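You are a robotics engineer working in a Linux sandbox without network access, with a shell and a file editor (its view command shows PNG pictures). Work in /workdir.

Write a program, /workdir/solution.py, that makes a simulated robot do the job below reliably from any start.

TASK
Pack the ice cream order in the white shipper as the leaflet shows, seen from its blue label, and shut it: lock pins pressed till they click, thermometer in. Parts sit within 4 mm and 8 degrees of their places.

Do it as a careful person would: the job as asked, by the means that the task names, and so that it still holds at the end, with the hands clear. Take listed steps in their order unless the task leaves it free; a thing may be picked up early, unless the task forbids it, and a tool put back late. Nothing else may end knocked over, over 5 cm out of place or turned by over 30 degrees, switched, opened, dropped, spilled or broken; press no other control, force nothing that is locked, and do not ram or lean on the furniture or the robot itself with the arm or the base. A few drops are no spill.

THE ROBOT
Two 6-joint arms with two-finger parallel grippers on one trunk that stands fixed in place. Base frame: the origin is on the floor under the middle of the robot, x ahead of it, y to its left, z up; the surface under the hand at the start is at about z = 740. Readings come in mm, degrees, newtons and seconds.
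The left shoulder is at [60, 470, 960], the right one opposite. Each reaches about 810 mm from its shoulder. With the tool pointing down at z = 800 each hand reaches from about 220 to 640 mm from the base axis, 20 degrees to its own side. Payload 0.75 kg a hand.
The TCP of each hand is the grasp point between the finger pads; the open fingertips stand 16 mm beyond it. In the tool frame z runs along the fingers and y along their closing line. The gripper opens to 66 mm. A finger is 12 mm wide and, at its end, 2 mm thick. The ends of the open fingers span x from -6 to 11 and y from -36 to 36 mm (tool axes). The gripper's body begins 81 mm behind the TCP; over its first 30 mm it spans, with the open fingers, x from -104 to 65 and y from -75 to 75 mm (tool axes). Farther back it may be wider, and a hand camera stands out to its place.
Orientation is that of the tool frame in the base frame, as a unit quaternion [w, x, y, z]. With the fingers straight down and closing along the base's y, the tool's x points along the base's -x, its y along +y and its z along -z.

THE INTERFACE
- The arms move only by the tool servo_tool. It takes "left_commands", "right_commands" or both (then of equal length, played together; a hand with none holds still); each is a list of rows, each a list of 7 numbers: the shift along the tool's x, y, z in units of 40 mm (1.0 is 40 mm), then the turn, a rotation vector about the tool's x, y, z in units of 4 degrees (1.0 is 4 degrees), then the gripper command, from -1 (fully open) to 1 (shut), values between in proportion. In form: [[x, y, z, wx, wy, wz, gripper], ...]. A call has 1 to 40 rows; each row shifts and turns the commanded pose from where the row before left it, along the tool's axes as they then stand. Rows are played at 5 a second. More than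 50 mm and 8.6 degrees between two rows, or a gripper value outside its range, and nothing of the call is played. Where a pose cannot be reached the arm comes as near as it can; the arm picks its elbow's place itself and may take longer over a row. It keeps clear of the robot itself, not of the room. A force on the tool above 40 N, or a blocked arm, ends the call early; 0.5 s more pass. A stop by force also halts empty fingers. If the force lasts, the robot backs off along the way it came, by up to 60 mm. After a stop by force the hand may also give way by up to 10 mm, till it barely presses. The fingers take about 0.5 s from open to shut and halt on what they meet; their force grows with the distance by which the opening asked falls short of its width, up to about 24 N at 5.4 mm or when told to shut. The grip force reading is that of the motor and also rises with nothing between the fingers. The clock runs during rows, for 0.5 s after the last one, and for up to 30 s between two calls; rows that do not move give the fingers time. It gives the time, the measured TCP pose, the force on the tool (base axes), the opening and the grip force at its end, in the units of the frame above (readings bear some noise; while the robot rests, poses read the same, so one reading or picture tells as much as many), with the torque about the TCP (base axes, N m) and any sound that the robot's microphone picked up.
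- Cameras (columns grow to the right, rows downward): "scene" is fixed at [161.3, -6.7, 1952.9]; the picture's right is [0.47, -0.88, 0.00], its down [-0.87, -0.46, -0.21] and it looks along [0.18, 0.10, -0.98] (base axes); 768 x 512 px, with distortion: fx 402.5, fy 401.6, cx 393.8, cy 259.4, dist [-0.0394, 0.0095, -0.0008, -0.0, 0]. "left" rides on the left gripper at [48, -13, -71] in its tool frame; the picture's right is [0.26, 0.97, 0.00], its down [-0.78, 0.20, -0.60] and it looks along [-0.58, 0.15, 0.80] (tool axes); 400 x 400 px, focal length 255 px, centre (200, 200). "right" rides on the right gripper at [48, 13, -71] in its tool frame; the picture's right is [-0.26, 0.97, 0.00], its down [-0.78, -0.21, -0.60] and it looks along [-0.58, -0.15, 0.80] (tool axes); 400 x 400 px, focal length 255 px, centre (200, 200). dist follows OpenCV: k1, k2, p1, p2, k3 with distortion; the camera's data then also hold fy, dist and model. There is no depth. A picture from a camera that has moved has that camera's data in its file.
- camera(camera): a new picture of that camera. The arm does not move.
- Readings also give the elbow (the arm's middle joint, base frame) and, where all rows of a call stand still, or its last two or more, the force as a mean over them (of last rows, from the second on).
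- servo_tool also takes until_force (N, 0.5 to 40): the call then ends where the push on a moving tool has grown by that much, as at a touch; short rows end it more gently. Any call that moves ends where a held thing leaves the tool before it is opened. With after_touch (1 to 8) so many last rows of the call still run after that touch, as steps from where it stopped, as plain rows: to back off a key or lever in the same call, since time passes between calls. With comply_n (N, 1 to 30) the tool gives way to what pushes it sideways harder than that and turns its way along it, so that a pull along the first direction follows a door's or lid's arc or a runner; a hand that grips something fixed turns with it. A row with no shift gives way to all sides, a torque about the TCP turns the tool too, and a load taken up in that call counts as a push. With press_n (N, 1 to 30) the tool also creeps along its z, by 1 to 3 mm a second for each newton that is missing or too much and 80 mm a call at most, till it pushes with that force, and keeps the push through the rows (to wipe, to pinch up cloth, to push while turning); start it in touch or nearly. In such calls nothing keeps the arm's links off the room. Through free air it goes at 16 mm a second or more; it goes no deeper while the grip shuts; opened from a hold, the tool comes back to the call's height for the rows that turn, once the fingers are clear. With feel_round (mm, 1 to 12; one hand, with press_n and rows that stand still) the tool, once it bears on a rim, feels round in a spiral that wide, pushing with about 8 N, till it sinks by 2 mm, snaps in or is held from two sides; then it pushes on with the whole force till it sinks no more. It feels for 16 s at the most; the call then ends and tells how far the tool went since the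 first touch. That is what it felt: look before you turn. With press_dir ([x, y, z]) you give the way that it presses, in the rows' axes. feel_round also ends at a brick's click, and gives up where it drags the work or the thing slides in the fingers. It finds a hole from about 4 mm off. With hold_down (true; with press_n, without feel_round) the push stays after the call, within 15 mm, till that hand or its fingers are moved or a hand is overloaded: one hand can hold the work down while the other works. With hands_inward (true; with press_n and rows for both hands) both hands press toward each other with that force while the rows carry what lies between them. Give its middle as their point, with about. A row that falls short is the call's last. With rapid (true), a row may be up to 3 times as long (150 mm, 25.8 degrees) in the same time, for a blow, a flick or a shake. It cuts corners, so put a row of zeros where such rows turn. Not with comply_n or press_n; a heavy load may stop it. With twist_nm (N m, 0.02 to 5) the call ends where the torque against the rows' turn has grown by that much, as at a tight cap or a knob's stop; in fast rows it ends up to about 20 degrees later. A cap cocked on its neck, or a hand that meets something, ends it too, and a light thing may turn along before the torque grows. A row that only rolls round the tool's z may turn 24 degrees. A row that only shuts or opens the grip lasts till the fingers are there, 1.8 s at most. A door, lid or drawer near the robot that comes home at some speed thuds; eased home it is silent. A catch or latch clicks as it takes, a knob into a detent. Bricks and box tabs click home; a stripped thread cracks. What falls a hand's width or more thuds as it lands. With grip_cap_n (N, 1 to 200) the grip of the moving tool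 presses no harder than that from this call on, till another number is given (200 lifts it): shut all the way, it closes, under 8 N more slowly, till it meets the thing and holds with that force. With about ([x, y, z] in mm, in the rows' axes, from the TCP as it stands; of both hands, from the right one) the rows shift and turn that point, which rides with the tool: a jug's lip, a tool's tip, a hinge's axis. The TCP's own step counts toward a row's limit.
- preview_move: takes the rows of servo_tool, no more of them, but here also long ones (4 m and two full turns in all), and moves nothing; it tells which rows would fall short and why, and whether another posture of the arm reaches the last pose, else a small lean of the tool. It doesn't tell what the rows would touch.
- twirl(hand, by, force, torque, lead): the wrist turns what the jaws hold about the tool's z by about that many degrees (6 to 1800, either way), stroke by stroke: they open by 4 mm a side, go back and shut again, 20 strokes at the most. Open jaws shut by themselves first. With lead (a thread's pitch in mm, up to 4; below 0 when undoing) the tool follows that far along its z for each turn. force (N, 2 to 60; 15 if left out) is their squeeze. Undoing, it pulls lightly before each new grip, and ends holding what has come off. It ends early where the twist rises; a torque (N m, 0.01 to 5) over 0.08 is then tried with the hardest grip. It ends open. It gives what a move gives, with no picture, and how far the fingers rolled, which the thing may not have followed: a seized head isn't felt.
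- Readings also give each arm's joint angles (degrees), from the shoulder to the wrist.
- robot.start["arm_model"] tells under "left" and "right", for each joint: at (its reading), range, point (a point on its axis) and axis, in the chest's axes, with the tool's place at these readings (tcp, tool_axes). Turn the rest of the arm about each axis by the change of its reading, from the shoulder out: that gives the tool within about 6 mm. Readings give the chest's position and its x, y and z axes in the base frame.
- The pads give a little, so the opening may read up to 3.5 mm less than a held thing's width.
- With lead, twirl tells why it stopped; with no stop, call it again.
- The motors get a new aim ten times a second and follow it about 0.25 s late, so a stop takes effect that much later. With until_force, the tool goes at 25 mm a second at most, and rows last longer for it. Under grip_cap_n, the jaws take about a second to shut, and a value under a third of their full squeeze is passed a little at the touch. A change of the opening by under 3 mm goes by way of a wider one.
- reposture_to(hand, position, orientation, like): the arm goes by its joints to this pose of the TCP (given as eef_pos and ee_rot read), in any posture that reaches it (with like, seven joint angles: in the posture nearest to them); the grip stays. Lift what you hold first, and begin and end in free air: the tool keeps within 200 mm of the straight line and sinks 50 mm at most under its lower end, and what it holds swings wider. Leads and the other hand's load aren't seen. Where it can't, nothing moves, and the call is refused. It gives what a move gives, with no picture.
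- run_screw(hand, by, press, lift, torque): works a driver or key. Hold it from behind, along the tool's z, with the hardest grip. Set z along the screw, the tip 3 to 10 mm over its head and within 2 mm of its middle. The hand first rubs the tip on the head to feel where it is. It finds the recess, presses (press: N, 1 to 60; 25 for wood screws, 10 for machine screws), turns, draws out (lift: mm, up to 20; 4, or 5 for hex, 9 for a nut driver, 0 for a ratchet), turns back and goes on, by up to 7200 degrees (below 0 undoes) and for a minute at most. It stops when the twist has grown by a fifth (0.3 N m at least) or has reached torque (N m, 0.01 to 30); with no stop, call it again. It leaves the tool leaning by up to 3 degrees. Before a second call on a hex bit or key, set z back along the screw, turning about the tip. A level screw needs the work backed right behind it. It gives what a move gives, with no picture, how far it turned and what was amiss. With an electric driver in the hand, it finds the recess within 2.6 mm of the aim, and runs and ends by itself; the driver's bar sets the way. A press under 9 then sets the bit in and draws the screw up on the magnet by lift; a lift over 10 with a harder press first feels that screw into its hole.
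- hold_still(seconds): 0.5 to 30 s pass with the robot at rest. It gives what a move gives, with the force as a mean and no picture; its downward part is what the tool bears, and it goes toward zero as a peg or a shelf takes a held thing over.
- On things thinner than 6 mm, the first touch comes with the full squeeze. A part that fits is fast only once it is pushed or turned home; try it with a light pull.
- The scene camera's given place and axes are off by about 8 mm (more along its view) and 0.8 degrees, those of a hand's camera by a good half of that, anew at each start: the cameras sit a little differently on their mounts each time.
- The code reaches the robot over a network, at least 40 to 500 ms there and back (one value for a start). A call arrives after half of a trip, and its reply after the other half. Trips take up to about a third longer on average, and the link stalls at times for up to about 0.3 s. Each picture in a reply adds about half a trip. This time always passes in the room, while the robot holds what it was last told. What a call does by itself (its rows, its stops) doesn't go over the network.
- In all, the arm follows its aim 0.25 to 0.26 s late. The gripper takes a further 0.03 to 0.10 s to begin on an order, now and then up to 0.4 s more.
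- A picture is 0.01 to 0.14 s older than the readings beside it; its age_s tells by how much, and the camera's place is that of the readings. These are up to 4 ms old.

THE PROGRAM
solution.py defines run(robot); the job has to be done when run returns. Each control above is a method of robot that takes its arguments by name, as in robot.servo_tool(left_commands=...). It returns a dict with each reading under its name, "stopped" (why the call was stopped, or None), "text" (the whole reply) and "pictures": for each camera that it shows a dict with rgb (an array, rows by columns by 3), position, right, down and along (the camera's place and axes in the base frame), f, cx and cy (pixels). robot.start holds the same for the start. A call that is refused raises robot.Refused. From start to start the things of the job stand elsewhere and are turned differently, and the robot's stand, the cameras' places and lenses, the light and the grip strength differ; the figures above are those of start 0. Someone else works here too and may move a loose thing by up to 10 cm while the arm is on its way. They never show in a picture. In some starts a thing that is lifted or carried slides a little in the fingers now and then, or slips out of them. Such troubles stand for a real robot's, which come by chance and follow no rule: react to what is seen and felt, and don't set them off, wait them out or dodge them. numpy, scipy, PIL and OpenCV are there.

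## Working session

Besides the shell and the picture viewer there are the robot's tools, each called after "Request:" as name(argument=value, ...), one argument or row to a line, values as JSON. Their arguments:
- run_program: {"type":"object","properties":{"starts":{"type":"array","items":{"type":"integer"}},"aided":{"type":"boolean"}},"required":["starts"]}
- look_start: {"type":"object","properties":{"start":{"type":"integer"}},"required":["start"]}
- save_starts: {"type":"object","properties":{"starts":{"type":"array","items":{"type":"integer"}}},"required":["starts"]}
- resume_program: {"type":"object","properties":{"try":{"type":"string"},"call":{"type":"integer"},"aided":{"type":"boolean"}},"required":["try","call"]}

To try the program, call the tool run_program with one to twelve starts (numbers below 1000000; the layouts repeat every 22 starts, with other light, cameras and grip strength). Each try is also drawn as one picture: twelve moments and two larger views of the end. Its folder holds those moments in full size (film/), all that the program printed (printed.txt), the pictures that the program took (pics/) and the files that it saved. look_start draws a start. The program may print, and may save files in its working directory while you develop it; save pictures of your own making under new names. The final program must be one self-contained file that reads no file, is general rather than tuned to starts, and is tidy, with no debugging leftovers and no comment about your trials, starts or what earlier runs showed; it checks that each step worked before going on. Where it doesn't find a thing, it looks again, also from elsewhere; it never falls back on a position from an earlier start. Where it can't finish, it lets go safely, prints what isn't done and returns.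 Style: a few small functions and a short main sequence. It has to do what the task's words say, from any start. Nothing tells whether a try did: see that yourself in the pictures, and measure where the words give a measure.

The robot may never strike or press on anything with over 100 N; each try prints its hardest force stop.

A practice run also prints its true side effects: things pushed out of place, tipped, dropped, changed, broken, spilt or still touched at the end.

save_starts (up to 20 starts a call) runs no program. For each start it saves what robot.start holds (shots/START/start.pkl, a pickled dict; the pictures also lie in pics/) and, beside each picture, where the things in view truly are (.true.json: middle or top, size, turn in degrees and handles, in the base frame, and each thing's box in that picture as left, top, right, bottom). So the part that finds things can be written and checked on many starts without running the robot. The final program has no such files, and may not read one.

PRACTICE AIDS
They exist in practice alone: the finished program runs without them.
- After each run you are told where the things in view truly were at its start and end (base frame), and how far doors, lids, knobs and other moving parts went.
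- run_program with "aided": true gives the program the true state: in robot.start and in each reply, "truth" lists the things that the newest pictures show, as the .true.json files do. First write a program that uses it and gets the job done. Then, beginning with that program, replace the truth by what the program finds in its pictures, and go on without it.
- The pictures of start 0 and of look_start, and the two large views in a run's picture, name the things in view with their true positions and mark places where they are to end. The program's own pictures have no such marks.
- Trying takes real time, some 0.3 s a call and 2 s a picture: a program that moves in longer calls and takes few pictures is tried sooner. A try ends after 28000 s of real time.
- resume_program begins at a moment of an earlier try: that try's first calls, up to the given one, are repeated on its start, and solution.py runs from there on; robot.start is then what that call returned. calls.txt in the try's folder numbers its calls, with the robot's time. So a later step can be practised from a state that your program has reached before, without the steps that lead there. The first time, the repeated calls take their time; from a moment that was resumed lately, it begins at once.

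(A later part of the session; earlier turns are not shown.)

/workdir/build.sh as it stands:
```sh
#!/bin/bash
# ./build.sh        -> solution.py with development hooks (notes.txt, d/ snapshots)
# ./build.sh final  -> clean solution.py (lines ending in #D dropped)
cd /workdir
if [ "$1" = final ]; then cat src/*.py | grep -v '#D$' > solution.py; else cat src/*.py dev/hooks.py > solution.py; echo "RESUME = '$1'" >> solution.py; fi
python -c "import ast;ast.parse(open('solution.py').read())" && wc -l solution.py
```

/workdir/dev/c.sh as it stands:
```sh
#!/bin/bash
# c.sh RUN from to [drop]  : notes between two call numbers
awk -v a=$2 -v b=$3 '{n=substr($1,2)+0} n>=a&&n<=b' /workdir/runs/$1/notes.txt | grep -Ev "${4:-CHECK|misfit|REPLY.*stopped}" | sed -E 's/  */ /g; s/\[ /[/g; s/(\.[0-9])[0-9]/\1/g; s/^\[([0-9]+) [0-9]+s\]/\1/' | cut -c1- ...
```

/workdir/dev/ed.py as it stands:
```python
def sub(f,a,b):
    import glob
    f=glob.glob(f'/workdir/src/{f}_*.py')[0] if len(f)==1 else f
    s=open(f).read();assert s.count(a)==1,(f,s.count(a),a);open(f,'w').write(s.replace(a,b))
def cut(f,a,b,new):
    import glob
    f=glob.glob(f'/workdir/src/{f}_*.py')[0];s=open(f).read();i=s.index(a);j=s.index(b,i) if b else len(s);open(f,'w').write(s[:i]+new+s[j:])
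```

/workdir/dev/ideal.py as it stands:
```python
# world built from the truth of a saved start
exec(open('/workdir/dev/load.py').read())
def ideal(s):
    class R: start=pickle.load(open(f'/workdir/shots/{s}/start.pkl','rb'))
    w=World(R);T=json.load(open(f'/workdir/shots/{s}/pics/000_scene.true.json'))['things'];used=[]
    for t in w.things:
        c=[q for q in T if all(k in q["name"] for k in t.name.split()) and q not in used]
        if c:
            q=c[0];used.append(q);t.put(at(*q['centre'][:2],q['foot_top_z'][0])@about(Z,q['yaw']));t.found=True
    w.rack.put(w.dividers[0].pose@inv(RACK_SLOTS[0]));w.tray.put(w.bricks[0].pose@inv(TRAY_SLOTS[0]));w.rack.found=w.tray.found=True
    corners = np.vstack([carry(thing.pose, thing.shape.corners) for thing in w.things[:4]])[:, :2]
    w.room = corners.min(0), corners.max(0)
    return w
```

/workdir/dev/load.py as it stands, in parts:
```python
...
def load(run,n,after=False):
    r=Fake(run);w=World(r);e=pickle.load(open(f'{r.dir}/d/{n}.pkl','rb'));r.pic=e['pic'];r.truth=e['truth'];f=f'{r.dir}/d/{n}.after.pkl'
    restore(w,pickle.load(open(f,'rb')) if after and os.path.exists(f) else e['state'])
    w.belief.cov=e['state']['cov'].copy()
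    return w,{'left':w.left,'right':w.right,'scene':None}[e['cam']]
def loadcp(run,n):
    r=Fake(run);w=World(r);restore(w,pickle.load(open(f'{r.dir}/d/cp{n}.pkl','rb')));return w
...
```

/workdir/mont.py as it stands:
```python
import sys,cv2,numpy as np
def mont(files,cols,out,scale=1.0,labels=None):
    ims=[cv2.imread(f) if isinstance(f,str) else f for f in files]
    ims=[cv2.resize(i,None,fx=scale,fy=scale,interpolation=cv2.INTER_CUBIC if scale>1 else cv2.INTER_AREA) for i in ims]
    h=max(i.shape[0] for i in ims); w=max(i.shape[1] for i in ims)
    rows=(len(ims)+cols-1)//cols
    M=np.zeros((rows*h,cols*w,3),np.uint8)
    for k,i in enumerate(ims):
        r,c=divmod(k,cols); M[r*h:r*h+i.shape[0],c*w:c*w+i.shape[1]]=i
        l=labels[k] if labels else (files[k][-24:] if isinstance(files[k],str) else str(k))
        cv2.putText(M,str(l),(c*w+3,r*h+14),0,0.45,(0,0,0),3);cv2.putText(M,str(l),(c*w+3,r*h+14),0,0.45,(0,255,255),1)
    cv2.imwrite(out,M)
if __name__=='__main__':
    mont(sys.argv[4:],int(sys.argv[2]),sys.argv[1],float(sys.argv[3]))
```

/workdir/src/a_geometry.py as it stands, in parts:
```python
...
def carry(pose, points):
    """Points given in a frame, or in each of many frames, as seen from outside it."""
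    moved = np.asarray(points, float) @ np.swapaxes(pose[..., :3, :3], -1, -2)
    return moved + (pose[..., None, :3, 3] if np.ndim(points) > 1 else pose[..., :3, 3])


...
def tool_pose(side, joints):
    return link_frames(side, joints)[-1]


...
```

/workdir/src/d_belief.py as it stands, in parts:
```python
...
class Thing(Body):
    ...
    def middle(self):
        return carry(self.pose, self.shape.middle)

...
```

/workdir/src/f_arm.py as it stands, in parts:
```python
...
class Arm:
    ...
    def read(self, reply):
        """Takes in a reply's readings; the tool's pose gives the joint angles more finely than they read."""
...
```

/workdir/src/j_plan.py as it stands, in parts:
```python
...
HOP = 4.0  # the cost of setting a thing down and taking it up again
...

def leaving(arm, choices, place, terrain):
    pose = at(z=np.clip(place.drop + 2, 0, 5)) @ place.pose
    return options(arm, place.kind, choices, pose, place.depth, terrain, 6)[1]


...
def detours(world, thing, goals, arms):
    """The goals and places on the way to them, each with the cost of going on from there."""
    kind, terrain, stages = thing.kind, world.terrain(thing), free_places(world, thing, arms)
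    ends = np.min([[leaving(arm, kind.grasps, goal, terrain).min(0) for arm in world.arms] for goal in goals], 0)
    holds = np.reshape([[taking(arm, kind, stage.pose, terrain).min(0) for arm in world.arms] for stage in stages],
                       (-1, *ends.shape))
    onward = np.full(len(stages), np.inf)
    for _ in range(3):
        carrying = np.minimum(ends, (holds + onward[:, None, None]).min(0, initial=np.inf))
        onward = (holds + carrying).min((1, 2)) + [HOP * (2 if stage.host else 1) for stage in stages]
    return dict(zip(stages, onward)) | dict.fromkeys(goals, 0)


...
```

Request:
resume_program(
  try="027_start45",
  call=55,
  aided=true,
)

```text
start 45: the program crashed; ended at 363 s after 95 calls; force stops 0; side effects: fo long is still touched; picture: runs/028_start45/film.png
truly, at the start (base frame, mm): insulated shipper middle [669.0, 174.0, 788.0], turned 0.0 degrees; shipper lid middle [477.0, 559.0, 768.0], turned 172.0 degrees; slim ice brick middle [599.0, -40.0, 789.0], turned 0.0 degrees; slim ice brick middle [599.0, -90.0, 789.0], turned 0.0 degrees; slim ice brick middle [599.0, -140.0, 789.0], turned 0.0 degrees; slim ice brick middle [599.0, -190.0, 789.0], turned 0.0 degrees; strawberry ice cream cup middle [373.0, -178.0, 774.0], turned -26.0 degrees; strawberry ice cream cup middle [462.0, -146.0, 774.0], turned -175.0 degrees; chocolate ice cream cup middle [561.0, -291.0, 766.0], turned -83.0 degrees; chocolate ice cream cup middle [469.0, -40.0, 774.0], turned -90.0 degrees; pistachio ice cream cup middle [391.0, -40.0, 774.0], turned -40.0 degrees; pistachio ice cream cup middle [472.0, -315.0, 766.0], turned -87.0 degrees; long card divider middle [406.0, 240.0, 768.0], turned -90.0 degrees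; short card divider middle [364.0, 318.0, 768.0], turned -90.0 degrees; short card divider middle [364.0, 162.0, 768.0], turned -90.0 degrees; dial thermometer middle [331.0, 297.0, 760.0], turned -90.0 degrees
truly, at the end (base frame, mm): insulated shipper middle [571.0, 208.0, 788.0], turned -84.0 degrees; shipper lid middle [477.0, 559.0, 768.0], turned 172.0 degrees; slim ice brick middle [599.0, -40.0, 789.0], turned 0.0 degrees; slim ice brick middle [599.0, -90.0, 789.0], turned 0.0 degrees; slim ice brick middle [599.0, -140.0, 789.0], turned 0.0 degrees; slim ice brick middle [599.0, -190.0, 789.0], turned 0.0 degrees; strawberry ice cream cup middle [373.0, -178.0, 774.0], turned -26.0 degrees; strawberry ice cream cup middle [462.0, -146.0, 774.0], turned -175.0 degrees; chocolate ice cream cup middle [561.0, -291.0, 766.0], turned -83.0 degrees; chocolate ice cream cup middle [469.0, -40.0, 774.0], turned -90.0 degrees; pistachio ice cream cup middle [391.0, -40.0, 774.0], turned -40.0 degrees; pistachio ice cream cup middle [472.0, -315.0, 766.0], turned -87.0 degrees; long card divider middle [569.0, 210.0, 824.0], turned -84.0 degrees; short card divider middle [365.0, 317.0, 768.0], turned -90.0 degrees; short card divider middle [366.0, 161.0, 768.0], turned -90.0 degrees; dial thermometer middle [331.0, 297.0, 760.0], turned -90.0 degrees
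Mishap: the left arm did not get there (out of reach).
Traceback (most recent call last):
  File "solution.py", line 2036, in run
    done = advance(world)
  File "solution.py", line 2011, in advance
    fill(world, seats)
    ~~~~^^^^^^^^^^^^^^
  File "solution.py", line 1993, in fill
    seat = bring(world, thing, [seat for seat in seats if seat.kind is thing.kind])
  File "solution.py", line 1758, in bring
    put(world, arm, *cheapest_stop(world, arm, stops))
    ~~~^^^^^^^^^^^^^^^^^^^^^^^^^^^^^^^^^^^^^^^^^^^^^^^
  File "solution.py", line 1736, in put
    measure(world, arm, place, again=True)
    ~~~~~~~^^^^^^^^^^^^^^^^^^^^^^^^^^^^^^^
  File "solution.py", line 1657, in measure
    view = world.look(arm) if not place.host else world.look(arm.other) if again else witness(world, arm)
                                                  ~~~~~~~~~~^^^^^^^^^^^
  File "solution.py", line 1058, in look
    view = self.picture(arm)
  File "solution.py", line 1054, in picture
    return View(self.robot.camera(camera=name)["pictures"][name], camera, screens * masked)
                ~~~~~~~~~~~~~~~~~^^^^^^^^^^^^^
  File "solution.py", line 2094, in call
    if RESUME.count(":") == 2 and _LOG["calls"] > int(RESUME.split(":")[2]): finish(s.world); raise RuntimeError("dev stop")
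                                                                                              ^^^^^^^^^^^^^^^^^^^^^^^^^^^^^^
RuntimeError: dev stop
```

```bash
cd /workdir; R=$(ls runs | tail -1); echo $R; dev/c.sh $R 55 110 "CHECK|look" 30
```

```text
028_start45
56 misfit lock pin 37.4 1.8
56 plan lock pin left 0.8 start 0.5 2
64 at grasp [0.4 -0.1 0.4 0.0 0.1 0.0] [58. 30. 107. -21. 27. 49.]
66 gripped 18.5
67 stop [367.4 69.6 749. -0. -0. -89.7] 0.3 0
77 over [0.4 0.3 1.0 -0.0 0.3 -0.2] in hand [-1.0 -0.0 -0.1 -0.7 1.0 0.1] [51. 28. 98. 8. 33. -15.]
78 lower [0.1 0.6 29.4 -0.0 0.1 -0.0] [0. 0. 0.]
79 lower [0.4 0.5 21.8 -0.0 0.2 0.0] [-0.2 -0.1 -0.1]
80 lower [1.7 0.5 15.6 0.0 -0.1 -0.0] [-0.6 -0.2 0.6]
81 lower [0.7 0.1 9.7 0.0 -0.1 0.0] [-1.4 0.1 0.7]
82 lower [0.4 -0.2 3.9 -0.1 -0.1 0.0] [-1.5 0.3 0.6]
83 lower [1.2 0.7 1.9 0.0 -0.3 0.0] [-1.5 0.6 0.5]
89 misfit lock pin 0.5 1.1
89 misfit lock pin 0.5 1.1
89 berth [673.9 176.6 0.3] [166.2] [581.6 211.3 -82.6] [72.6 146.8 146.4]
95 at grasp [0.1 -0.3 0.2 0.2 -0.0 0.1] [33. 52. 54. 9. 69. 120.]
97 gripped 17.9
99 dragged [1.0 2.8 -0.1 -0.0 0.6 1.9] [0.3 -2.7 0.1 0.2 0.1 -1.2] 17.9
101 dragged [0.5 4.9 -0.1 0.0 0.5 1.2] [-1.2 -4.3 -0.2 0.2 0.2 -1.9] 17.9
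103 dragged [-0.2 2.6 -0.1 0.0 0.5 0.3 ] [-3.0 -3.7 -0.4 0.2 0.1 -2. ] 17.9
105 dragged [-0.8 3.0 -0.1 -0.3 0.6 0.9] [-3.8 -3.5 -0.7 0.3 0.0 -2.0] 18.2
107 dragged [-3.6 7.0 -0.1 -0.5 0.7 2.4] [-4.7 -1.8 -1.7 0.3 -0.3 -2.5] 18.5
109 dragged [-1.6 9.5 -0.1 -0.8 0.7 2.8] [-6.5 -2.9 -1.5 0.3 -0.3 -2.8] 19.3
```

```bash
cd /workdir && dev/c.sh 028_start45 109 145 "CHECK|look" 30; echo; dev/c.sh 027_start45 55 102 "CHECK|look" 30; grep -h "out of reach" runs/02[57]_*/notes.txt | wc -l; cat > tmp/m.py <<'E'
exec(open('/workdir/dev/load.py').read())
M=pickle.load(open('/workdir/runs/028_start45/d/moves.pkl','rb'))
for i,(side,learn,start,goal,got,ways,lead,fr) in enumerate(M[22:42]): print(i,learn,goal.round(),got.round(),tool_pose(side,got)[:3,3].round())
E
python tmp/m.py
```

```text
109 dragged [-1.6 9.5 -0.1 -0.8 0.7 2.8] [-6.5 -2.9 -1.5 0.3 -0.3 -2.8] 19.3
111 dragged [-4.3 6.7 -0.0 -0.9 0.6 2.7] [-6.3 -0.8 -1.5 0.3 -0.2 -2.9] 19.9
113 dragged [-4.7 5.5 -0.0 -0.8 0.5 2.3] [-5.2 1.6 -0.9 0.1 0. -3.2] 20.7
115 dragged [-2.9 8.8 -0.0 -0.5 0.6 3.2] [-5.9 2.4 -1.4 0.5 -0.2 -4.1] 21.6
117 dragged [0.4 -3.0 -0.0 -0.2 0.5 -0.8] [-5.7 2.1 -0.7 0.3 -0.2 -3.0] 21.6
119 dragged [3.5 -2.7 -0.0 0. 0.5 -1.1] [-5.6 -0.4 -0.6 0.7 -0.6 -2.5] 21.3
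121 dragged [-0.5 -1.1 -0.0 -0.1 0.5 -0.3 ] [-4.9 0.2 -1.4 0.5 -0.5 -2.5] 21.0
123 dragged [-3.8 0.3 -0.1 -0.0 0.5 0.4] [-2.9 3.6 -2.0 0.3 -0.0 -3.1] 21.0
125 dragged [-2.0 10.9 -0.0 -0.1 0.3 3.3] [-5.7 3.2 -1.5 0.6 -0.4 -4.5] 22.1
127 dragged [2.2 -2.6 -0.0 0.3 0.6 -0.6] [-4.5 1.2 -3.1 0.5 -0.8 -3. ] 22.1
129 dragged [1.5 -4.1 -0.0 0.3 0.6 -0.8] [-3.0 -0.5 -2.2 0.4 -0.6 -2.5] 22.1
130 REPLY servo_tool {'left hand out of reach, approached as far as the arm can': "row 1 (row 1: the arm can't take that pose from this posture; short by 0.0 mm and 3.0 d
131 MISHAP the left arm did not get there (out of reach)
136 berth [577.3 209.0 -83.5] [20.0] [581. 211.0 -82.9] [-1.6 -48.1 -48.1]
136 misfit long divider 169.2 5.9
136 plan long divider left 0.9 start 0.3 1
142 at grasp [0.2 0.8 -0.6 0.0 0.0 0.1] [29. 28. 108. 13. 40. -70.]
144 gripped 2.8
145 stop seat 0.5 0

55 berth [673.9 176.3 0.5] [162.2] [577.6 222.4 96.2] [68.5 144.8 144.8]
63 at grasp [0.1 -0.4 -0.6 0.0 0.0 0.0] [33. 52. 54. 9. 69. 120.]
65 gripped 17.9
67 dragged [0.6 1.8 -0.0 0.0 0.6 1.6] [0.9 -2. -0.0 0.2 0.2 -1.0] 17.9
69 dragged [-0.4 0.9 -0.1 0.1 0.6 0.9] [1.9 -1.9 0.2 0.2 0.4 -1.5] 17.9
71 dragged [1.0 -1.2 -0.1 0.0 0.5 -0.6] [1.4 -2.0 0.0 0.3 0.3 -1.1] 17.9
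73 dragged [0.4 3.9 -0.1 -0.3 0.6 0.3] [-1.6 -2.9 -0.3 0.4 -0.1 -1.5] 17.9
75 dragged [-3.6 6.1 -0.1 -0.5 0.5 2.5] [-1.2 -0.9 -0.1 0.4 0.0 -1.9] 18.2
77 dragged [-1.1 7.1 -0.0 -0.8 0.5 2.1] [-2.8 -1.5 -0.7 0.2 -0.1 -2.2] 18.8
79 dragged [-3.3 5.7 -0.0 -0.9 0.7 1.8] [-3.5 0.1 -1.5 0.1 -0.0 -2.3] 19.0
81 dragged [-2.7 4.2 -0.0 -0.8 0.6 2.5] [-1.1 0.4 -0.8 -0.0 0.0 -1.7] 20.2
83 dragged [-1.2 7.7 -0.0 -0.5 0.5 3.1] [-1.4 -1.5 0.0 0.6 0.0 -2.3] 21.0
85 dragged [-2.5 8.6 -0.0 -0.4 0.5 2.5] [-4.4 -0.2 -0.6 0.8 -0.3 -3.4] 21.3
87 dragged [0.3 -0.3 -0.0 -0.1 0.5 -0.8] [-5.5 0.6 -0.9 0.6 -0.4 -2.6] 21.3
89 dragged [0.9 -1.1 -0.1 0.1 0.4 0.1] [-4.1 -0.5 -0.5 0.6 -0.5 -2.7] 21.3
91 dragged [-1.4 0.5 -0.0 0.0 0.5 -0.0] [-4.4 1.6 -1.3 0.5 -0.5 -2.7] 21.3
93 dragged [-1.9 6.8 -0.0 -0.1 0.4 3.0] [-3.3 0.6 -1.8 0.6 -0.5 -4.2] 22.1
95 dragged [-3.8 10.0 -0.0 0.0 0.3 3.7] [-4.2 1.1 -0.2 0.9 -0.6 -4.4] 23.8
97 dragged [-2.6 7.4 -0.0 0.1 0.9 1.9] [-4.3 3.2 -4.1 0.7 -1.1 -4.8] 24.4
102 berth [586.0 218.0 -80.8] [40.0] [579.7 220.3 -83.2] [23.7 -24.4 -24.4]
33
0 True [ 33.  51.  51.   8.  74. 123.] [ 33.  50.  51.   8.  74. 123.] [529. 133. 849.]
1 True [ 33.  53.  53.   9.  71. 122.] [ 33.  53.  53.   9.  71. 122.] [527. 133. 816.]
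2 True [ 33.  53.  53.   9.  71. 122.] [ 33.  53.  53.   8.  70. 122.] [529. 132. 816.]
3 False [ 32.  49.  60.  10.  68. 115.] [ 32.  49.  60.  10.  68. 116.] [520. 148. 817.]
4 False [ 30.  45.  67.  10.  66. 105.] [ 30.  46.  66.  11.  67. 106.] [512. 171. 817.]
5 False [28. 42. 73. 11. 65. 95.] [28. 43. 72. 11. 65. 97.] [503. 196. 817.]
6 False [28. 40. 77. 11. 64. 89.] [28. 40. 77. 11. 64. 91.] [489. 203. 817.]
7 False [27. 40. 77. 11. 66. 82.] [27. 40. 76. 11. 66. 84.] [492. 217. 818.]
8 False [26. 40. 78. 11. 67. 72.] [25. 40. 77. 10. 67. 75.] [492. 232. 818.]
9 False [24. 40. 78. 10. 69. 63.] [23. 40. 77. 10. 69. 65.] [495. 251. 818.]
10 False [22. 42. 73.  8. 72. 53.] [21. 43. 72.  8. 73. 56.] [510. 266. 818.]
11 False [20. 43. 71.  7. 74. 45.] [20. 43. 71.  7. 74. 48.] [517. 280. 818.]
12 False [20. 43. 71.  6. 76. 36.] [19. 44. 70.  6. 76. 38.] [519. 289. 818.]
13 False [18. 42. 74.  5. 75. 30.] [18. 42. 73.  5. 74. 32.] [515. 308. 818.]
14 False [17. 40. 77.  4. 74. 24.] [16. 40. 76.  4. 73. 26.] [509. 323. 819.]
15 False [16. 40. 77.  3. 74. 19.] [16. 40. 76.  3. 74. 22.] [509. 333. 820.]
16 False [16. 41. 76.  2. 75. 13.] [15. 41. 75.  2. 75. 17.] [515. 335. 819.]
17 False [16. 40. 77.  0. 75.  5.] [15. 40. 76.  1. 75.  7.] [514. 343. 821.]
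18 False [15. 40. 77.  0. 75.  5.] [15. 40. 76.  1. 75.  7.] [513. 343. 820.]
19 True [15. 38. 75.  1. 78.  8.] [15. 38. 75.  1. 78.  8.] [513. 343. 847.]
```

```bash
cd /workdir && cat > tmp/m.py <<'E'
exec(open('/workdir/dev/load.py').read())
import re
for f in sorted(glob.glob('/workdir/runs/0[12]*/notes.txt')):
    r=f.split('/')[-2]
    for l in open(f):
        if 'MISHAP' in l and ('left the tool' in l or 'not in the hand' in l):
            n=int(l[1:].split()[0])
            try: w=loadcp(r,n)
            except Exception as e: print(r,n,'?',l[-60:].strip());continue
            for a in w.arms:
                if a.held: t=a.held;print(r,n,t.name,t.middle.round(),'above table',round(carry(t.pose,t.shape.corners)[:,2].min()-740),re.findall(r'row \d+',l))
            if not (w.left.held or w.right.held): print(r,n,l.strip()[-50:])
E
python tmp/m.py | head -30; grep -h "heard" runs/02[457]*/notes.txt | grep -v snap | cut -c1-100 | head -20
```

```text
017_start0 647 ice brick [ 536. -138.  890.] above table 108 ['row 10']
017_start0 648 648 1278s] MISHAP the ice brick is not in the hand
017_start0 817 ice brick [422. -69. 908.] above table 123 ['row 14']
017_start0 819 819 1592s] MISHAP the ice brick is not in the hand
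017_start12 780 [780 1545s] MISHAP the lock pin is not in the hand
024_start17 804 thermometer [426. 587. 777.] above table 17 ['row 7']
025_start0 1413 thermometer [354. 321. 797.] above table 28 ['row 7']
025_start37 388 pistachio cup [393. -54. 801.] above table 34 ['row 14']
025_start37 558 ice brick [406. -92. 838.] above table 57 ['row 40']
025_start37 641 641 1199s] MISHAP the ice brick is not in the hand
027_start46 289 pistachio cup [ 423. -165.  794.] above table 28 ['row 7']
[557 1057s] REPLY servo_tool {'heard': 'thud', 'stopped in row 40 (right hand)': 'the held thing lef
[132 324s] REPLY servo_tool {'heard': 'thud'}
```

```bash
cd /workdir; ./build.sh; (timeout 570 python dev/tplan.py 1 16 0 18 4 5 6 2 3 7 8 > tmp/p1.txt 2>&1 & timeout 570 python dev/tplan.py 11 12 14 15 17 19 20 9 10 13 21 > tmp/p2.txt 2>&1; wait); cat tmp/p1.txt tmp/p2.txt | sed -E 's/ lo L0[^i]*(pi[^i]*)*ic/ ... ic/' | cut -c1-250 | head -30; grep -c FAIL tmp/p1.txt tmp/p2.txt
```

```text
2147 solution.py
1 drag [573. 222. -84.] ... ic R2/2L0/0 ic R1/1L0/0 ic R0/0L0/1 ic R0/0L1/5 li L0/0 lo L0/0 lo R0/5 th L0/0(90,0)L0/2(50,H) 49s
16 drag [521.  89. -85.] ... ic R0/1 ic R0/1 ic R0/0L4/3 ic R0/0L4/4 li L0/0 lo L0/0 lo R0/1 th L1/0(-180,-1)L0/1(-130,0)L0/2(50,H) 59s
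0 drag [519. 187. -91.] ... ic R0/0L1/0 ic R0/0L1/1 ic R0/0L1/1 ic R0/0L1/2 li L0/0 lo L0/0 lo R0/1 th L0/0(20,H) 38s
18 drag [569. 274. -84.] ... ic R2/2L0/0 ic R1/1L0/0 ic R0/0L0/1 ic R0/0L1/3 li L0/0 lo L0/0 lo L0/2 th L0/0(20,H) 35s
4 aside th19 L1/0(-180,-1) drag [568. 275.  96.] ... ic R2/2L0/0 ic R1/1L0/0 ic R0/0L0/1 ic R0/0L1/3 li L0/0 lo L0/0 lo L0/2 th L1/1(-130,0)L0/2(50,H) 47s
5 drag [575. 215. -83.] ... ic R2/2L0/0 ic R1/1L0/1 ic R0/0L0/1 ic R0/0L2/5 li L0/0 lo L0/0 lo R0/5 th L1/0(-180,-1)L0/1(-130,0)L0/2(50,H) 33s
6 aside th19 L1/0(-180,-1) drag [572. 346. -83.] ... ic L1/1 ic L4/3 ic R2/2L0/0 ic R1/0L0/3 li L0/0 lo L0/0 lo L0/1 th L1/2(-135,0)L0/2(50,H) 22s
2 drag [523. 235. -82.] ... ic R0/0L1/1 ic R0/0L1/1 ic R0/0L1/1 ic R0/0L1/1 li L0/0 lo L0/0 lo L0/1 th L1/0(20,H) 24s
3 drag [523. 238. -81.] ... ic R0/1L1/0 ic R0/0L1/1 ic R0/0L1/1 ic R0/0L1/1 li L0/0 lo L0/0 lo L0/1 th L1/0(20,H) 31s
7 ... ic L2/1 ic R1/1L0/0 ic R0/0L0/0 ic R0/0L0/1 li L0/0 lo L0/0 lo L0/1 th L1/0(20,H) 15s
8 drag [569. 270. -84.] ... ic R2/2L0/0 ic R1/1L0/0 ic R0/0L0/1 ic R0/0L1/3 li L0/0 lo L0/0 lo L0/2 th L0/0(20,H) 23s
11 aside th19 L3/0(90,0) drag [568. 276. -84.] ... ic R2/2L0/0 ic R1/1L0/0 ic R0/0L0/1 ic R0/0L1/3 li L0/0 lo L0/0 lo L0/3 th L0/0(-110,0)L0/2(50,H) 40s
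12 aside th19 L0/0(-180,-1) drag [571. 414. -80.] ... ic L1/1 ic L4/4 ic R2/2L0/0 ic R1/0L0/3 li L0/0 lo L0/0 lo L0/1 th L1/1(-130,0)L0/2(50,H) 36s
14 drag [568. 283. -84.] ... ic R2/2L0/0 ic R1/1L1/0 ic R0/0L1/0 ic R0/0L1/3 li L0/0 lo L0/0 lo L0/2 th L0/0(70,0)L0/2(50,H) 43s
15 aside th19 L6/0(70,0) drag [566. 306. -83.] ... ic R2/2L0/0 ic R1/1L0/1 ic R0/0L0/1 ic R0/0L1/2 li L0/0 lo L0/0 lo L0/1 th L4/0(110,0)L0/2(50,H) 48s
17 ... ic L2/1 ic R1/1L0/0 ic R0/0L0/0 ic R0/0L0/1 li L0/0 lo L0/0 lo L0/1 th L1/1(-130,0)L0/2(50,H) 31s
19 drag [570. 259. -84.] ... ic R2/2L0/0 ic R1/1L0/0 ic R0/0L0/1 ic R0/0L2/3 li L0/0 lo L0/0 lo L0/3 th L0/2(45,H) 35s
20 drag [565. 304. -84.] ... ic R2/2L0/0 ic R1/1L0/1 ic R0/0L0/1 ic R0/0L1/2 li L0/0 lo L0/0 lo L0/2 th L0/0(-89,0)L0/2(50,H) 35s
9 drag [516. 249. -85.] ... ic R0/0L1/1 ic R0/0L1/1 ic R0/0L1/1 ic R0/0L1/1 li L0/0 lo L0/0 lo L0/1 th L1/0(20,H) 24s
10 drag [520. 176. -89.] ... ic R0/0L1/0 ic R0/0L1/0 ic R0/0L1/1 ic R0/0L1/1 li L0/0 lo L0/0 lo R0/1 th L0/0(20,H) 26s
13 drag [519. 317. -85.] ... ic L2/1 ic R1/1L0/0 ic R0/0L0/0 ic R0/0L0/0 li L0/0 lo L0/0 lo L0/0 th L1/0(9,H) 25s
21 drag [518. 248. -86.] ... ic R0/0L0/1 ic R0/0L0/1 ic R0/0L0/1 ic R0/0L0/1 li L0/0 lo L0/0 lo L0/1 th L1/0(20,H) 27s
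tmp/p1.txt:1
tmp/p2.txt:0
```

```bash
cd /workdir && python - <<'E'
import sys; sys.path.insert(0,'dev')
from ed import *
sub('j','''def leaving(arm, choices, place, terrain):
''','''def leaving(arm, choices, place, terrain):
    """The costs of setting a thing in a place; strain counts for more where it has to fit into something."""
''')
sub('j','place.depth, terrain, 6)[1]\n','place.depth, terrain, 6)[1] * (1.5 if place.host else 1)\n')
sub('j',' + [HOP * (2 if stage.host else 1) for stage in stages]',' + HOP')
E
./build.sh; (timeout 570 python dev/tplan.py 1 16 0 18 4 5 6 > tmp/p1.txt 2>&1 & timeout 570 python dev/tplan.py 11 12 14 15 17 19 20 > tmp/p2.txt 2>&1; wait); cat tmp/p1.txt tmp/p2.txt | sed -E 's/ lo L0[^i]*(pi[^i]*)*ic/ ... ic/' | cut -c1-250 | head -30; grep -c FAIL tmp/p1.txt tmp/p2.txt
```

```text
2148 solution.py
1 drag [573. 222. -84.] ... ic R2/2L0/0 ic R1/1L0/0 ic R0/0L0/1 ic R0/0L1/8 li L0/0 lo L0/1 lo R0/7 th L0/0(90,0)L0/4(50,H) 41s
16 drag [521.  89. -85.] ... ic R0/1 ic R0/2 ic R0/0L4/5 ic R0/0L4/6 li L0/0 lo L0/0 lo R0/1 th L1/0(-180,-1)L0/1(-130,0)L0/4(50,H) 50s
0 drag [519. 187. -91.] ... ic R0/0L1/1 ic R0/0L1/1 ic R0/0L1/1 ic R0/0L1/3 li L0/0 lo L0/1 lo R0/2 th L0/0(20,H) 32s
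18 drag [569. 274. -84.] ... ic R2/2L0/1 ic R1/1L0/1 ic R0/0L1/0 ic R0/0L1/5 li L0/0 lo L0/1 lo L0/3 th L0/0(20,H) 27s
4 aside th19 L1/0(-180,-1) drag [568. 275.  96.] ... ic R2/2L0/1 ic R1/1L0/1 ic R0/0L0/1 ic R0/0L1/4 li L0/0 lo L0/1 lo L0/3 th L1/1(-130,0)L0/4(50,H) 42s
5 drag [575. 215. -83.] ... ic R2/2L0/1 ic R1/1L0/1 ic R0/0L0/1 ic R0/0L2/8 li L0/0 lo L0/1 lo R0/7 th L1/0(-180,-1)L0/1(-130,0)L0/4(50,H) 36s
6 aside th19 L1/0(-180,-1) drag [572. 346. -83.] ... ic L1/2 ic L4/5 ic R2/2L0/0 ic R1/0L0/5 li L0/0 lo L0/0 lo L0/2 th L1/2(-135,0)L0/4(50,H) 29s
11 aside th19 L3/0(90,0) drag [568. 276. -84.] ... ic R2/2L0/1 ic R1/1L0/1 ic R0/0L1/0 ic R0/0L1/5 li L0/0 lo L0/1 lo L0/5 th L0/0(-110,0)L0/4(50,H) 36s
12 aside th19 L0/0(-180,-1) drag [571. 414. -80.] ... ic L1/2 ic L4/6 ic R2/2L0/0 ic R1/0L0/5 li L0/0 lo L0/0 lo L0/1 th L1/1(-130,0)L0/4(50,H) 31s
14 drag [568. 283. -84.] ... ic R2/1L1/0 ic R1/1L1/0 ic R0/0L1/0 ic R0/0L1/4 li L0/0 lo L0/1 lo L0/3 th L0/0(70,0)L0/4(50,H) 37s
15 aside th19 L6/0(70,0) drag [566. 306. -83.] ... ic R2/2L0/1 ic R1/1L0/0 ic R0/0L1/0 ic R0/0L1/4 li L0/0 lo L0/1 lo L0/2 th L4/0(110,0)L0/4(50,H) 44s
17 ... ic L2/2 ic R1/1L0/0 ic R0/0L0/0 ic R0/0L0/2 li L0/0 lo L0/0 lo L0/2 th L1/1(-130,0)L0/4(50,H) 27s
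19 drag [570. 259. -84.] ... ic R2/2L0/1 ic R1/1L0/1 ic R0/0L0/1 ic R0/0L2/5 li L0/0 lo L0/1 lo L0/5 th L0/3(45,H) 30s
20 drag [565. 304. -84.] ... ic R2/2L0/1 ic R1/1L0/0 ic R0/0L1/0 ic R0/0L1/4 li L0/0 lo L0/1 lo L0/3 th L0/0(-89,0)L0/4(50,H) 39s
tmp/p1.txt:1
tmp/p2.txt:0
```

```bash
cd /workdir && cp -r src old/src_029
```

```text
(no output)
```

Request:
run_program(
  starts=[51,52,53,54,57,58,65,67,71],
  aided=true,
)

```text
start 51: the program ran to its end; ended at 1737 s after 850 calls; force stops 0; side effects: none; picture: runs/029_start51/film.png
truly, at the start (base frame, mm): insulated shipper middle [528.0, 278.0, 788.0], turned -93.0 degrees; shipper lid middle [475.0, 617.0, 768.0], turned 1.0 degrees; slim ice brick middle [549.0, 10.0, 789.0], turned 0.0 degrees; slim ice brick middle [549.0, -40.0, 789.0], turned 0.0 degrees; slim ice brick middle [549.0, -90.0, 789.0], turned 0.0 degrees; slim ice brick middle [549.0, -140.0, 789.0], turned 0.0 degrees; strawberry ice cream cup middle [323.0, -249.0, 766.0], turned -180.0 degrees; strawberry ice cream cup middle [340.0, -110.0, 774.0], turned -3.0 degrees; chocolate ice cream cup middle [629.0, -271.0, 766.0], turned -143.0 degrees; chocolate ice cream cup middle [419.0, 10.0, 774.0], turned -90.0 degrees; pistachio ice cream cup middle [341.0, 10.0, 774.0], turned -40.0 degrees; pistachio ice cream cup middle [425.0, -110.0, 774.0], turned 97.0 degrees; long card divider middle [356.0, 290.0, 768.0], turned -90.0 degrees; short card divider middle [314.0, 368.0, 768.0], turned -90.0 degrees; short card divider middle [314.0, 212.0, 768.0], turned -90.0 degrees; dial thermometer middle [359.0, 422.0, 778.0], turned -90.0 degrees
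truly, at the end (base frame, mm): insulated shipper middle [532.0, 278.0, 788.0], turned -93.0 degrees; shipper lid middle [532.0, 279.0, 853.0], turned -93.0 degrees; dial thermometer middle [532.0, 278.0, 865.0], turned -165.0 degrees; lock pin middle [540.0, 447.0, 834.0], turned -93.0 degrees; lock pin middle [524.0, 109.0, 834.0], turned 15.0 degrees; teal t-shirt middle [461.0, -469.0, 784.0], its own corners (two of the hem, then the upper outer ends) [[473.0, -538.0, 741.0], [469.0, -328.0, 749.0], [522.0, -415.0, 741.0], [512.0, -454.0, 741.0]], the middle of its top edge [534.0, -399.0, 741.0], 14% lying open; narrow tray middle [334.0, 270.0, 767.0], turned -90.0 degrees
Mishap: the strawberry cup has moved.
Mishap: the right arm did not get there (stopped in row 10 (right hand): the held thing left the tool; the commanded pose is now the measured one).
The order is packed and shut.

start 52: the program ran to its end; ended at 1781 s after 916 calls; force stops 0; side effects: none; picture: runs/029_start52/film.png
truly, at the start (base frame, mm): insulated shipper middle [597.0, 223.0, 788.0], turned -86.0 degrees; shipper lid middle [530.0, 592.0, 768.0], turned -10.0 degrees; slim ice brick middle [599.0, -40.0, 789.0], turned 0.0 degrees; slim ice brick middle [599.0, -90.0, 789.0], turned 0.0 degrees; slim ice brick middle [599.0, -140.0, 789.0], turned 0.0 degrees; slim ice brick middle [599.0, -190.0, 789.0], turned 0.0 degrees; strawberry ice cream cup middle [319.0, -172.0, 766.0], turned -135.0 degrees; strawberry ice cream cup middle [428.0, -280.0, 766.0], turned -123.0 degrees; chocolate ice cream cup middle [718.0, -259.0, 766.0], turned 113.0 degrees; chocolate ice cream cup middle [469.0, -40.0, 774.0], turned -90.0 degrees; pistachio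 ice cream cup middle [391.0, -40.0, 774.0], turned -40.0 degrees; pistachio ice cream cup middle [424.0, -140.0, 774.0], turned 99.0 degrees; long card divider middle [406.0, 240.0, 768.0], turned -90.0 degrees; short card divider middle [364.0, 318.0, 768.0], turned -90.0 degrees; short card divider middle [364.0, 162.0, 768.0], turned -90.0 degrees; dial thermometer middle [409.0, 372.0, 778.0], turned -90.0 degrees
truly, at the end (base frame, mm): insulated shipper middle [569.0, 269.0, 788.0], turned -85.0 degrees; shipper lid middle [569.0, 269.0, 853.0], turned -85.0 degrees; dial thermometer middle [569.0, 269.0, 865.0], turned -130.0 degrees; lock pin middle [584.0, 101.0, 833.0], turned -91.0 degrees; lock pin middle [554.0, 438.0, 833.0], turned 51.0 degrees; teal t-shirt middle [511.0, -519.0, 784.0], its own corners (two of the hem, then the upper outer ends) [[523.0, -588.0, 741.0], [519.0, -378.0, 749.0], [573.0, -465.0, 741.0], [562.0, -504.0, 741.0]], the middle of its top edge [584.0, -449.0, 741.0], 14% lying open; narrow tray middle [383.0, 219.0, 767.0], turned -90.0 degrees
The order is packed and shut.

start 53: the program ran to its end; ended at 1721 s after 950 calls; force stops 0; side effects: none; picture: runs/029_start53/film.png
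truly, at the start (base frame, mm): insulated shipper middle [570.0, 188.0, 788.0], turned -88.0 degrees; shipper lid middle [477.0, 564.0, 768.0], turned -2.0 degrees; slim ice brick middle [549.0, -90.0, 789.0], turned 0.0 degrees; slim ice brick middle [549.0, -140.0, 789.0], turned 0.0 degrees; slim ice brick middle [549.0, -190.0, 789.0], turned 0.0 degrees; slim ice brick middle [549.0, -240.0, 789.0], turned 0.0 degrees; strawberry ice cream cup middle [341.0, -165.0, 774.0], turned -90.0 degrees; strawberry ice cream cup middle [419.0, -240.0, 774.0], turned -115.0 degrees; chocolate ice cream cup middle [305.0, -351.0, 766.0], turned 77.0 degrees; chocolate ice cream cup middle [419.0, -90.0, 774.0], turned -90.0 degrees; pistachio ice cream cup middle [341.0, -90.0, 774.0], turned -40.0 degrees; pistachio ice cream cup middle [419.0, -165.0, 774.0], turned -65.0 degrees; long card divider middle [356.0, 190.0, 768.0], turned -90.0 degrees; short card divider middle [314.0, 268.0, 768.0], turned -90.0 degrees; short card divider middle [314.0, 112.0, 768.0], turned -90.0 degrees; dial thermometer middle [359.0, 322.0, 778.0], turned -90.0 degrees
truly, at the end (base frame, mm): insulated shipper middle [517.0, 252.0, 788.0], turned -85.0 degrees; shipper lid middle [517.0, 253.0, 853.0], turned -85.0 degrees; dial thermometer middle [517.0, 252.0, 865.0], turned -133.0 degrees; lock pin middle [533.0, 84.0, 833.0], turned -165.0 degrees; teal t-shirt middle [461.0, -569.0, 784.0], its own corners (two of the hem, then the upper outer ends) [[473.0, -638.0, 741.0], [469.0, -428.0, 749.0], [522.0, -515.0, 741.0], [512.0, -554.0, 741.0]], the middle of its top edge [534.0, -499.0, 741.0], 14% lying open; narrow tray middle [333.0, 170.0, 767.0], turned -90.0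 degrees; frozen goods tray middle [466.0, -165.0, 751.0], turned -90.0 degrees
Mishap: something is in the left hand's way.
The order is packed and shut.

start 54: the program ran to its end; ended at 1919 s after 1079 calls; force stops 0; side effects: none; picture: runs/029_start54/film.png
truly, at the start (base frame, mm): insulated shipper middle [547.0, 162.0, 788.0], turned -89.0 degrees; shipper lid middle [460.0, 495.0, 768.0], turned -2.0 degrees; slim ice brick middle [567.0, -86.0, 789.0], turned 0.0 degrees; slim ice brick middle [567.0, -136.0, 789.0], turned 0.0 degrees; slim ice brick middle [567.0, -186.0, 789.0], turned 0.0 degrees; slim ice brick middle [567.0, -236.0, 789.0], turned 0.0 degrees; strawberry ice cream cup middle [501.0, -349.0, 766.0], turned 137.0 degrees; strawberry ice cream cup middle [437.0, -236.0, 774.0], turned -115.0 degrees; chocolate ice cream cup middle [327.0, -361.0, 766.0], turned -38.0 degrees; chocolate ice cream cup middle [437.0, -86.0, 774.0], turned -90.0 degrees; pistachio ice cream cup middle [359.0, -85.0, 774.0], turned -40.0 degrees; pistachio ice cream cup middle [437.0, -161.0, 774.0], turned -65.0 degrees; long card divider middle [356.0, 190.0, 768.0], turned -90.0 degrees; short card divider middle [314.0, 268.0, 768.0], turned -90.0 degrees; short card divider middle [314.0, 112.0, 768.0], turned -90.0 degrees; dial thermometer middle [359.0, 322.0, 778.0], turned -90.0 degrees
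truly, at the end (base frame, mm): insulated shipper middle [518.0, 174.0, 788.0], turned -89.0 degrees; shipper lid middle [519.0, 174.0, 853.0], turned -90.0 degrees; dial thermometer middle [520.0, 174.0, 865.0], turned -144.0 degrees; lock pin middle [520.0, 5.0, 834.0], turned -166.0 degrees; lock pin middle [516.0, 343.0, 834.0], turned 137.0 degrees; teal t-shirt middle [461.0, -569.0, 784.0], its own corners (two of the hem, then the upper outer ends) [[473.0, -638.0, 741.0], [469.0, -428.0, 749.0], [522.0, -515.0, 741.0], [512.0, -554.0, 741.0]], the middle of its top edge [534.0, -499.0, 741.0], 14% lying open; narrow tray middle [333.0, 169.0, 767.0], turned -90.0 degrees; frozen goods tray middle [484.0, -161.0, 751.0], turned -90.0 degrees
Mishap: something is in the left hand's way.
The order is packed and shut.

start 57: the program ran to its end; ended at 1974 s after 959 calls; force stops 0; side effects: none; picture: runs/029_start57/film.png
truly, at the start (base frame, mm): insulated shipper middle [535.0, 262.0, 788.0], turned -93.0 degrees; shipper lid middle [477.0, 649.0, 768.0], turned 7.0 degrees; slim ice brick middle [549.0, 10.0, 789.0], turned 0.0 degrees; slim ice brick middle [549.0, -40.0, 789.0], turned 0.0 degrees; slim ice brick middle [549.0, -90.0, 789.0], turned 0.0 degrees; slim ice brick middle [549.0, -140.0, 789.0], turned 0.0 degrees; strawberry ice cream cup middle [277.0, -203.0, 766.0], turned 94.0 degrees; strawberry ice cream cup middle [596.0, -259.0, 766.0], turned 38.0 degrees; chocolate ice cream cup middle [455.0, -214.0, 766.0], turned 16.0 degrees; chocolate ice cream cup middle [419.0, 10.0, 774.0], turned -90.0 degrees; pistachio ice cream cup middle [341.0, 10.0, 774.0], turned -40.0 degrees; pistachio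 ice cream cup middle [424.0, -103.0, 774.0], turned -62.0 degrees; long card divider middle [356.0, 290.0, 768.0], turned -90.0 degrees; short card divider middle [314.0, 368.0, 768.0], turned -90.0 degrees; short card divider middle [314.0, 212.0, 768.0], turned -90.0 degrees; dial thermometer middle [359.0, 422.0, 778.0], turned -90.0 degrees
truly, at the end (base frame, mm): insulated shipper middle [520.0, 320.0, 788.0], turned -84.0 degrees; shipper lid middle [520.0, 320.0, 853.0], turned -84.0 degrees; dial thermometer middle [519.0, 320.0, 865.0], turned -112.0 degrees; lock pin middle [536.0, 152.0, 833.0], turned 35.0 degrees; teal t-shirt middle [461.0, -469.0, 784.0], its own corners (two of the hem, then the upper outer ends) [[473.0, -538.0, 741.0], [469.0, -328.0, 749.0], [522.0, -415.0, 741.0], [512.0, -454.0, 741.0]], the middle of its top edge [534.0, -399.0, 741.0], 14% lying open; narrow tray middle [334.0, 271.0, 767.0], turned -90.0 degrees
The order is packed and shut.

start 58: the program ran to its end; ended at 1974 s after 974 calls; force stops 0; side effects: none; picture: runs/029_start58/film.png
truly, at the start (base frame, mm): insulated shipper middle [610.0, 225.0, 788.0], turned -93.0 degrees; shipper lid middle [475.0, 631.0, 768.0], turned 89.0 degrees; slim ice brick middle [597.0, -31.0, 789.0], turned 1.0 degrees; slim ice brick middle [598.0, -81.0, 789.0], turned 1.0 degrees; slim ice brick middle [599.0, -131.0, 789.0], turned 1.0 degrees; slim ice brick middle [600.0, -181.0, 789.0], turned 1.0 degrees; strawberry ice cream cup middle [317.0, -155.0, 766.0], turned -18.0 degrees; strawberry ice cream cup middle [469.0, -338.0, 766.0], turned -130.0 degrees; chocolate ice cream cup middle [361.0, -301.0, 766.0], turned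 -90.0 degrees; chocolate ice cream cup middle [684.0, -318.0, 766.0], turned -157.0 degrees; pistachio ice cream cup middle [389.0, -35.0, 774.0], turned -39.0 degrees; pistachio ice cream cup middle [469.0, -109.0, 774.0], turned -64.0 degrees; long card divider middle [406.0, 240.0, 768.0], turned -90.0 degrees; short card divider middle [364.0, 318.0, 768.0], turned -90.0 degrees; short card divider middle [364.0, 162.0, 768.0], turned -90.0 degrees; dial thermometer middle [331.0, 343.0, 759.0], turned -98.0 degrees
truly, at the end (base frame, mm): insulated shipper middle [568.0, 284.0, 788.0], turned -84.0 degrees; shipper lid middle [569.0, 284.0, 853.0], turned -84.0 degrees; dial thermometer middle [570.0, 285.0, 865.0], turned -18.0 degrees; lock pin middle [549.0, 452.0, 833.0], turned -49.0 degrees; lock pin middle [587.0, 116.0, 833.0], turned 87.0 degrees; teal t-shirt middle [511.0, -519.0, 784.0], its own corners (two of the hem, then the upper outer ends) [[523.0, -588.0, 741.0], [519.0, -378.0, 749.0], [573.0, -465.0, 741.0], [562.0, -504.0, 741.0]], the middle of its top edge [584.0, -449.0, 741.0], 14% lying open; narrow tray middle [383.0, 218.0, 767.0], turned -90.0 degrees
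The order is packed and shut.

start 65: the program ran to its end; ended at 2147 s after 957 calls; force stops 0; side effects: none; picture: runs/029_start65/film.png
truly, at the start (base frame, mm): insulated shipper middle [531.0, 170.0, 788.0], turned -90.0 degrees; shipper lid middle [477.0, 580.0, 768.0], turned -144.0 degrees; slim ice brick middle [557.0, -85.0, 789.0], turned -1.0 degrees; slim ice brick middle [556.0, -135.0, 789.0], turned -1.0 degrees; slim ice brick middle [556.0, -185.0, 789.0], turned -1.0 degrees; slim ice brick middle [555.0, -235.0, 789.0], turned -1.0 degrees; strawberry ice cream cup middle [586.0, -332.0, 766.0], turned -8.0 degrees; strawberry ice cream cup middle [326.0, -344.0, 766.0], turned 19.0 degrees; chocolate ice cream cup middle [347.0, -232.0, 774.0], turned -66.0 degrees; chocolate ice cream cup middle [492.0, -368.0, 766.0], turned 7.0 degrees; pistachio ice cream cup middle [349.0, -82.0, 774.0], turned -41.0 degrees; pistachio ice cream cup middle [426.0, -158.0, 774.0], turned -66.0 degrees; long card divider middle [356.0, 190.0, 768.0], turned -90.0 degrees; short card divider middle [314.0, 268.0, 768.0], turned -90.0 degrees; short card divider middle [314.0, 112.0, 768.0], turned -90.0 degrees; dial thermometer middle [359.0, 322.0, 778.0], turned -90.0 degrees
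truly, at the end (base frame, mm): insulated shipper middle [517.0, 252.0, 788.0], turned -86.0 degrees; shipper lid middle [518.0, 252.0, 853.0], turned 94.0 degrees; dial thermometer middle [518.0, 251.0, 865.0], turned -147.0 degrees; lock pin middle [528.0, 83.0, 834.0], turned 174.0 degrees; lock pin middle [506.0, 421.0, 834.0], turned 40.0 degrees; teal t-shirt middle [461.0, -569.0, 784.0], its own corners (two of the hem, then the upper outer ends) [[473.0, -638.0, 741.0], [469.0, -428.0, 749.0], [522.0, -515.0, 741.0], [512.0, -554.0, 741.0]], the middle of its top edge [534.0, -499.0, 741.0], 14% lying open; narrow tray middle [336.0, 171.0, 767.0], turned -90.0 degrees; frozen goods tray middle [473.0, -159.0, 751.0], turned -91.0 degrees
Mishap: the right arm did not get there (stopped in row 18 (right hand): the held thing left the tool; the commanded pose is now the measured one).
Mishap: the left arm did not get there (stopped in row 7 (left hand): the held thing left the tool; the commanded pose is now the measured one).
The order is packed and shut.

start 67: the program ran to its end; ended at 4360 s after 1575 calls; force stops 1, the hardest at 50 N; side effects: fo pin on the floor; fo probe on the floor; picture: runs/029_start67/film.png
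truly, at the start (base frame, mm): insulated shipper middle [669.0, 174.0, 788.0], turned 0.0 degrees; shipper lid middle [477.0, 559.0, 768.0], turned 172.0 degrees; slim ice brick middle [599.0, -40.0, 789.0], turned 0.0 degrees; slim ice brick middle [599.0, -90.0, 789.0], turned 0.0 degrees; slim ice brick middle [599.0, -140.0, 789.0], turned 0.0 degrees; slim ice brick middle [599.0, -190.0, 789.0], turned 0.0 degrees; strawberry ice cream cup middle [373.0, -178.0, 774.0], turned -26.0 degrees; strawberry ice cream cup middle [462.0, -146.0, 774.0], turned -175.0 degrees; chocolate ice cream cup middle [561.0, -291.0, 766.0], turned -83.0 degrees; chocolate ice cream cup middle [469.0, -40.0, 774.0], turned -90.0 degrees; pistachio ice cream cup middle [391.0, -40.0, 774.0], turned -40.0 degrees; pistachio ice cream cup middle [472.0, -315.0, 766.0], turned -87.0 degrees; long card divider middle [406.0, 240.0, 768.0], turned -90.0 degrees; short card divider middle [364.0, 318.0, 768.0], turned -90.0 degrees; short card divider middle [364.0, 162.0, 768.0], turned -90.0 degrees; dial thermometer middle [331.0, 297.0, 760.0], turned -90.0 degrees
truly, at the end (base frame, mm): insulated shipper middle [522.0, 230.0, 788.0], turned -86.0 degrees; shipper lid middle [477.0, 559.0, 768.0], turned 172.0 degrees; slim ice brick middle [599.0, -40.0, 789.0], turned 0.0 degrees; slim ice brick middle [599.0, -90.0, 789.0], turned 0.0 degrees; slim ice brick middle [599.0, -140.0, 789.0], turned 0.0 degrees; slim ice brick middle [599.0, -190.0, 789.0], turned 0.0 degrees; strawberry ice cream cup middle [549.0, 298.0, 784.0], turned 8.0 degrees; strawberry ice cream cup middle [483.0, 296.0, 784.0], turned -61.0 degrees; chocolate ice cream cup middle [496.0, 227.0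, 784.0], turned -68.0 degrees; chocolate ice cream cup middle [557.0, 223.0, 784.0], turned -105.0 degrees; pistachio ice cream cup middle [561.0, 161.0, 784.0], turned -29.0 degrees; pistachio ice cream cup middle [472.0, -315.0, 766.0], turned -87.0 degrees; long card divider middle [522.0, 230.0, 778.0], turned -86.0 degrees; short card divider middle [433.0, 194.0, 821.0], turned -116.0 degrees; short card divider middle [520.0, 263.0, 778.0], turned 4.0 degrees; lock pin middle [345.0, 62.0, 772.0], turned 9.0 degrees
Mishap: the left arm did not get there (stopped in row 21 (left hand): the held thing left the tool; the commanded pose is now the measured one).
Mishap: the strawberry cup does not go in.
Mishap: the strawberry cup has swung in the fingers.
Mishap: the strawberry cup does not go in.
Mishap: the left arm did not get there (stopped in row 4 (left hand): the force on the tool passed its limit at 50 N (the readings are from after the stop); the commanded pose is now the measured one).
Mishap: the strawberry cup is not in the hand.
Mishap: the shipper has moved.
Mishap: the lock pin is not to be found.
Mishap: the lock pin is not to be found.
Mishap: the lock pin is not to be found.
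Mishap: the lock pin is not to be found.
Mishap: the lock pin is not to be found.
Mishap: the lock pin is not to be found.
Mishap: the lock pin is not to be found.
Mishap: the lock pin is not to be found.
Not done: lid, ice brick, ice brick, ice brick, ice brick, pistachio cup, lock pin, lock pin, thermometer.

start 71: the program ran to its end; ended at 2057 s after 996 calls; force stops 0; side effects: none; picture: runs/029_start71/film.png
truly, at the start (base frame, mm): insulated shipper middle [590.0, 215.0, 788.0], turned -92.0 degrees; shipper lid middle [509.0, 545.0, 768.0], turned 0.0 degrees; slim ice brick middle [599.0, -40.0, 789.0], turned 0.0 degrees; slim ice brick middle [599.0, -90.0, 789.0], turned 0.0 degrees; slim ice brick middle [599.0, -140.0, 789.0], turned 0.0 degrees; slim ice brick middle [599.0, -190.0, 789.0], turned 0.0 degrees; strawberry ice cream cup middle [391.0, -115.0, 774.0], turned -90.0 degrees; strawberry ice cream cup middle [469.0, -190.0, 774.0], turned -115.0 degrees; chocolate ice cream cup middle [381.0, -314.0, 766.0], turned 72.0 degrees; chocolate ice cream cup middle [571.0, -293.0, 766.0], turned 65.0 degrees; pistachio ice cream cup middle [391.0, -40.0, 774.0], turned -40.0 degrees; pistachio ice cream cup middle [469.0, -115.0, 774.0], turned -65.0 degrees; long card divider middle [406.0, 240.0, 768.0], turned -90.0 degrees; short card divider middle [364.0, 318.0, 768.0], turned -90.0 degrees; short card divider middle [364.0, 162.0, 768.0], turned -90.0 degrees; dial thermometer middle [306.0, 399.0, 769.0], turned -163.0 degrees
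truly, at the end (base frame, mm): insulated shipper middle [574.0, 228.0, 788.0], turned -83.0 degrees; shipper lid middle [574.0, 228.0, 853.0], turned -83.0 degrees; dial thermometer middle [575.0, 227.0, 865.0], turned -53.0 degrees; lock pin middle [554.0, 395.0, 834.0], turned 153.0 degrees; lock pin middle [594.0, 60.0, 834.0], turned 112.0 degrees; teal t-shirt middle [511.0, -519.0, 784.0], its own corners (two of the hem, then the upper outer ends) [[523.0, -588.0, 741.0], [519.0, -378.0, 749.0], [573.0, -465.0, 741.0], [562.0, -504.0, 741.0]], the middle of its top edge [584.0, -449.0, 741.0], 14% lying open; narrow tray middle [385.0, 220.0, 767.0], turned -90.0 degrees; frozen goods tray middle [516.0, -115.0, 751.0], turned -90.0 degrees
Mishap: something is in the left hand's way.
The order is packed and shut.
```

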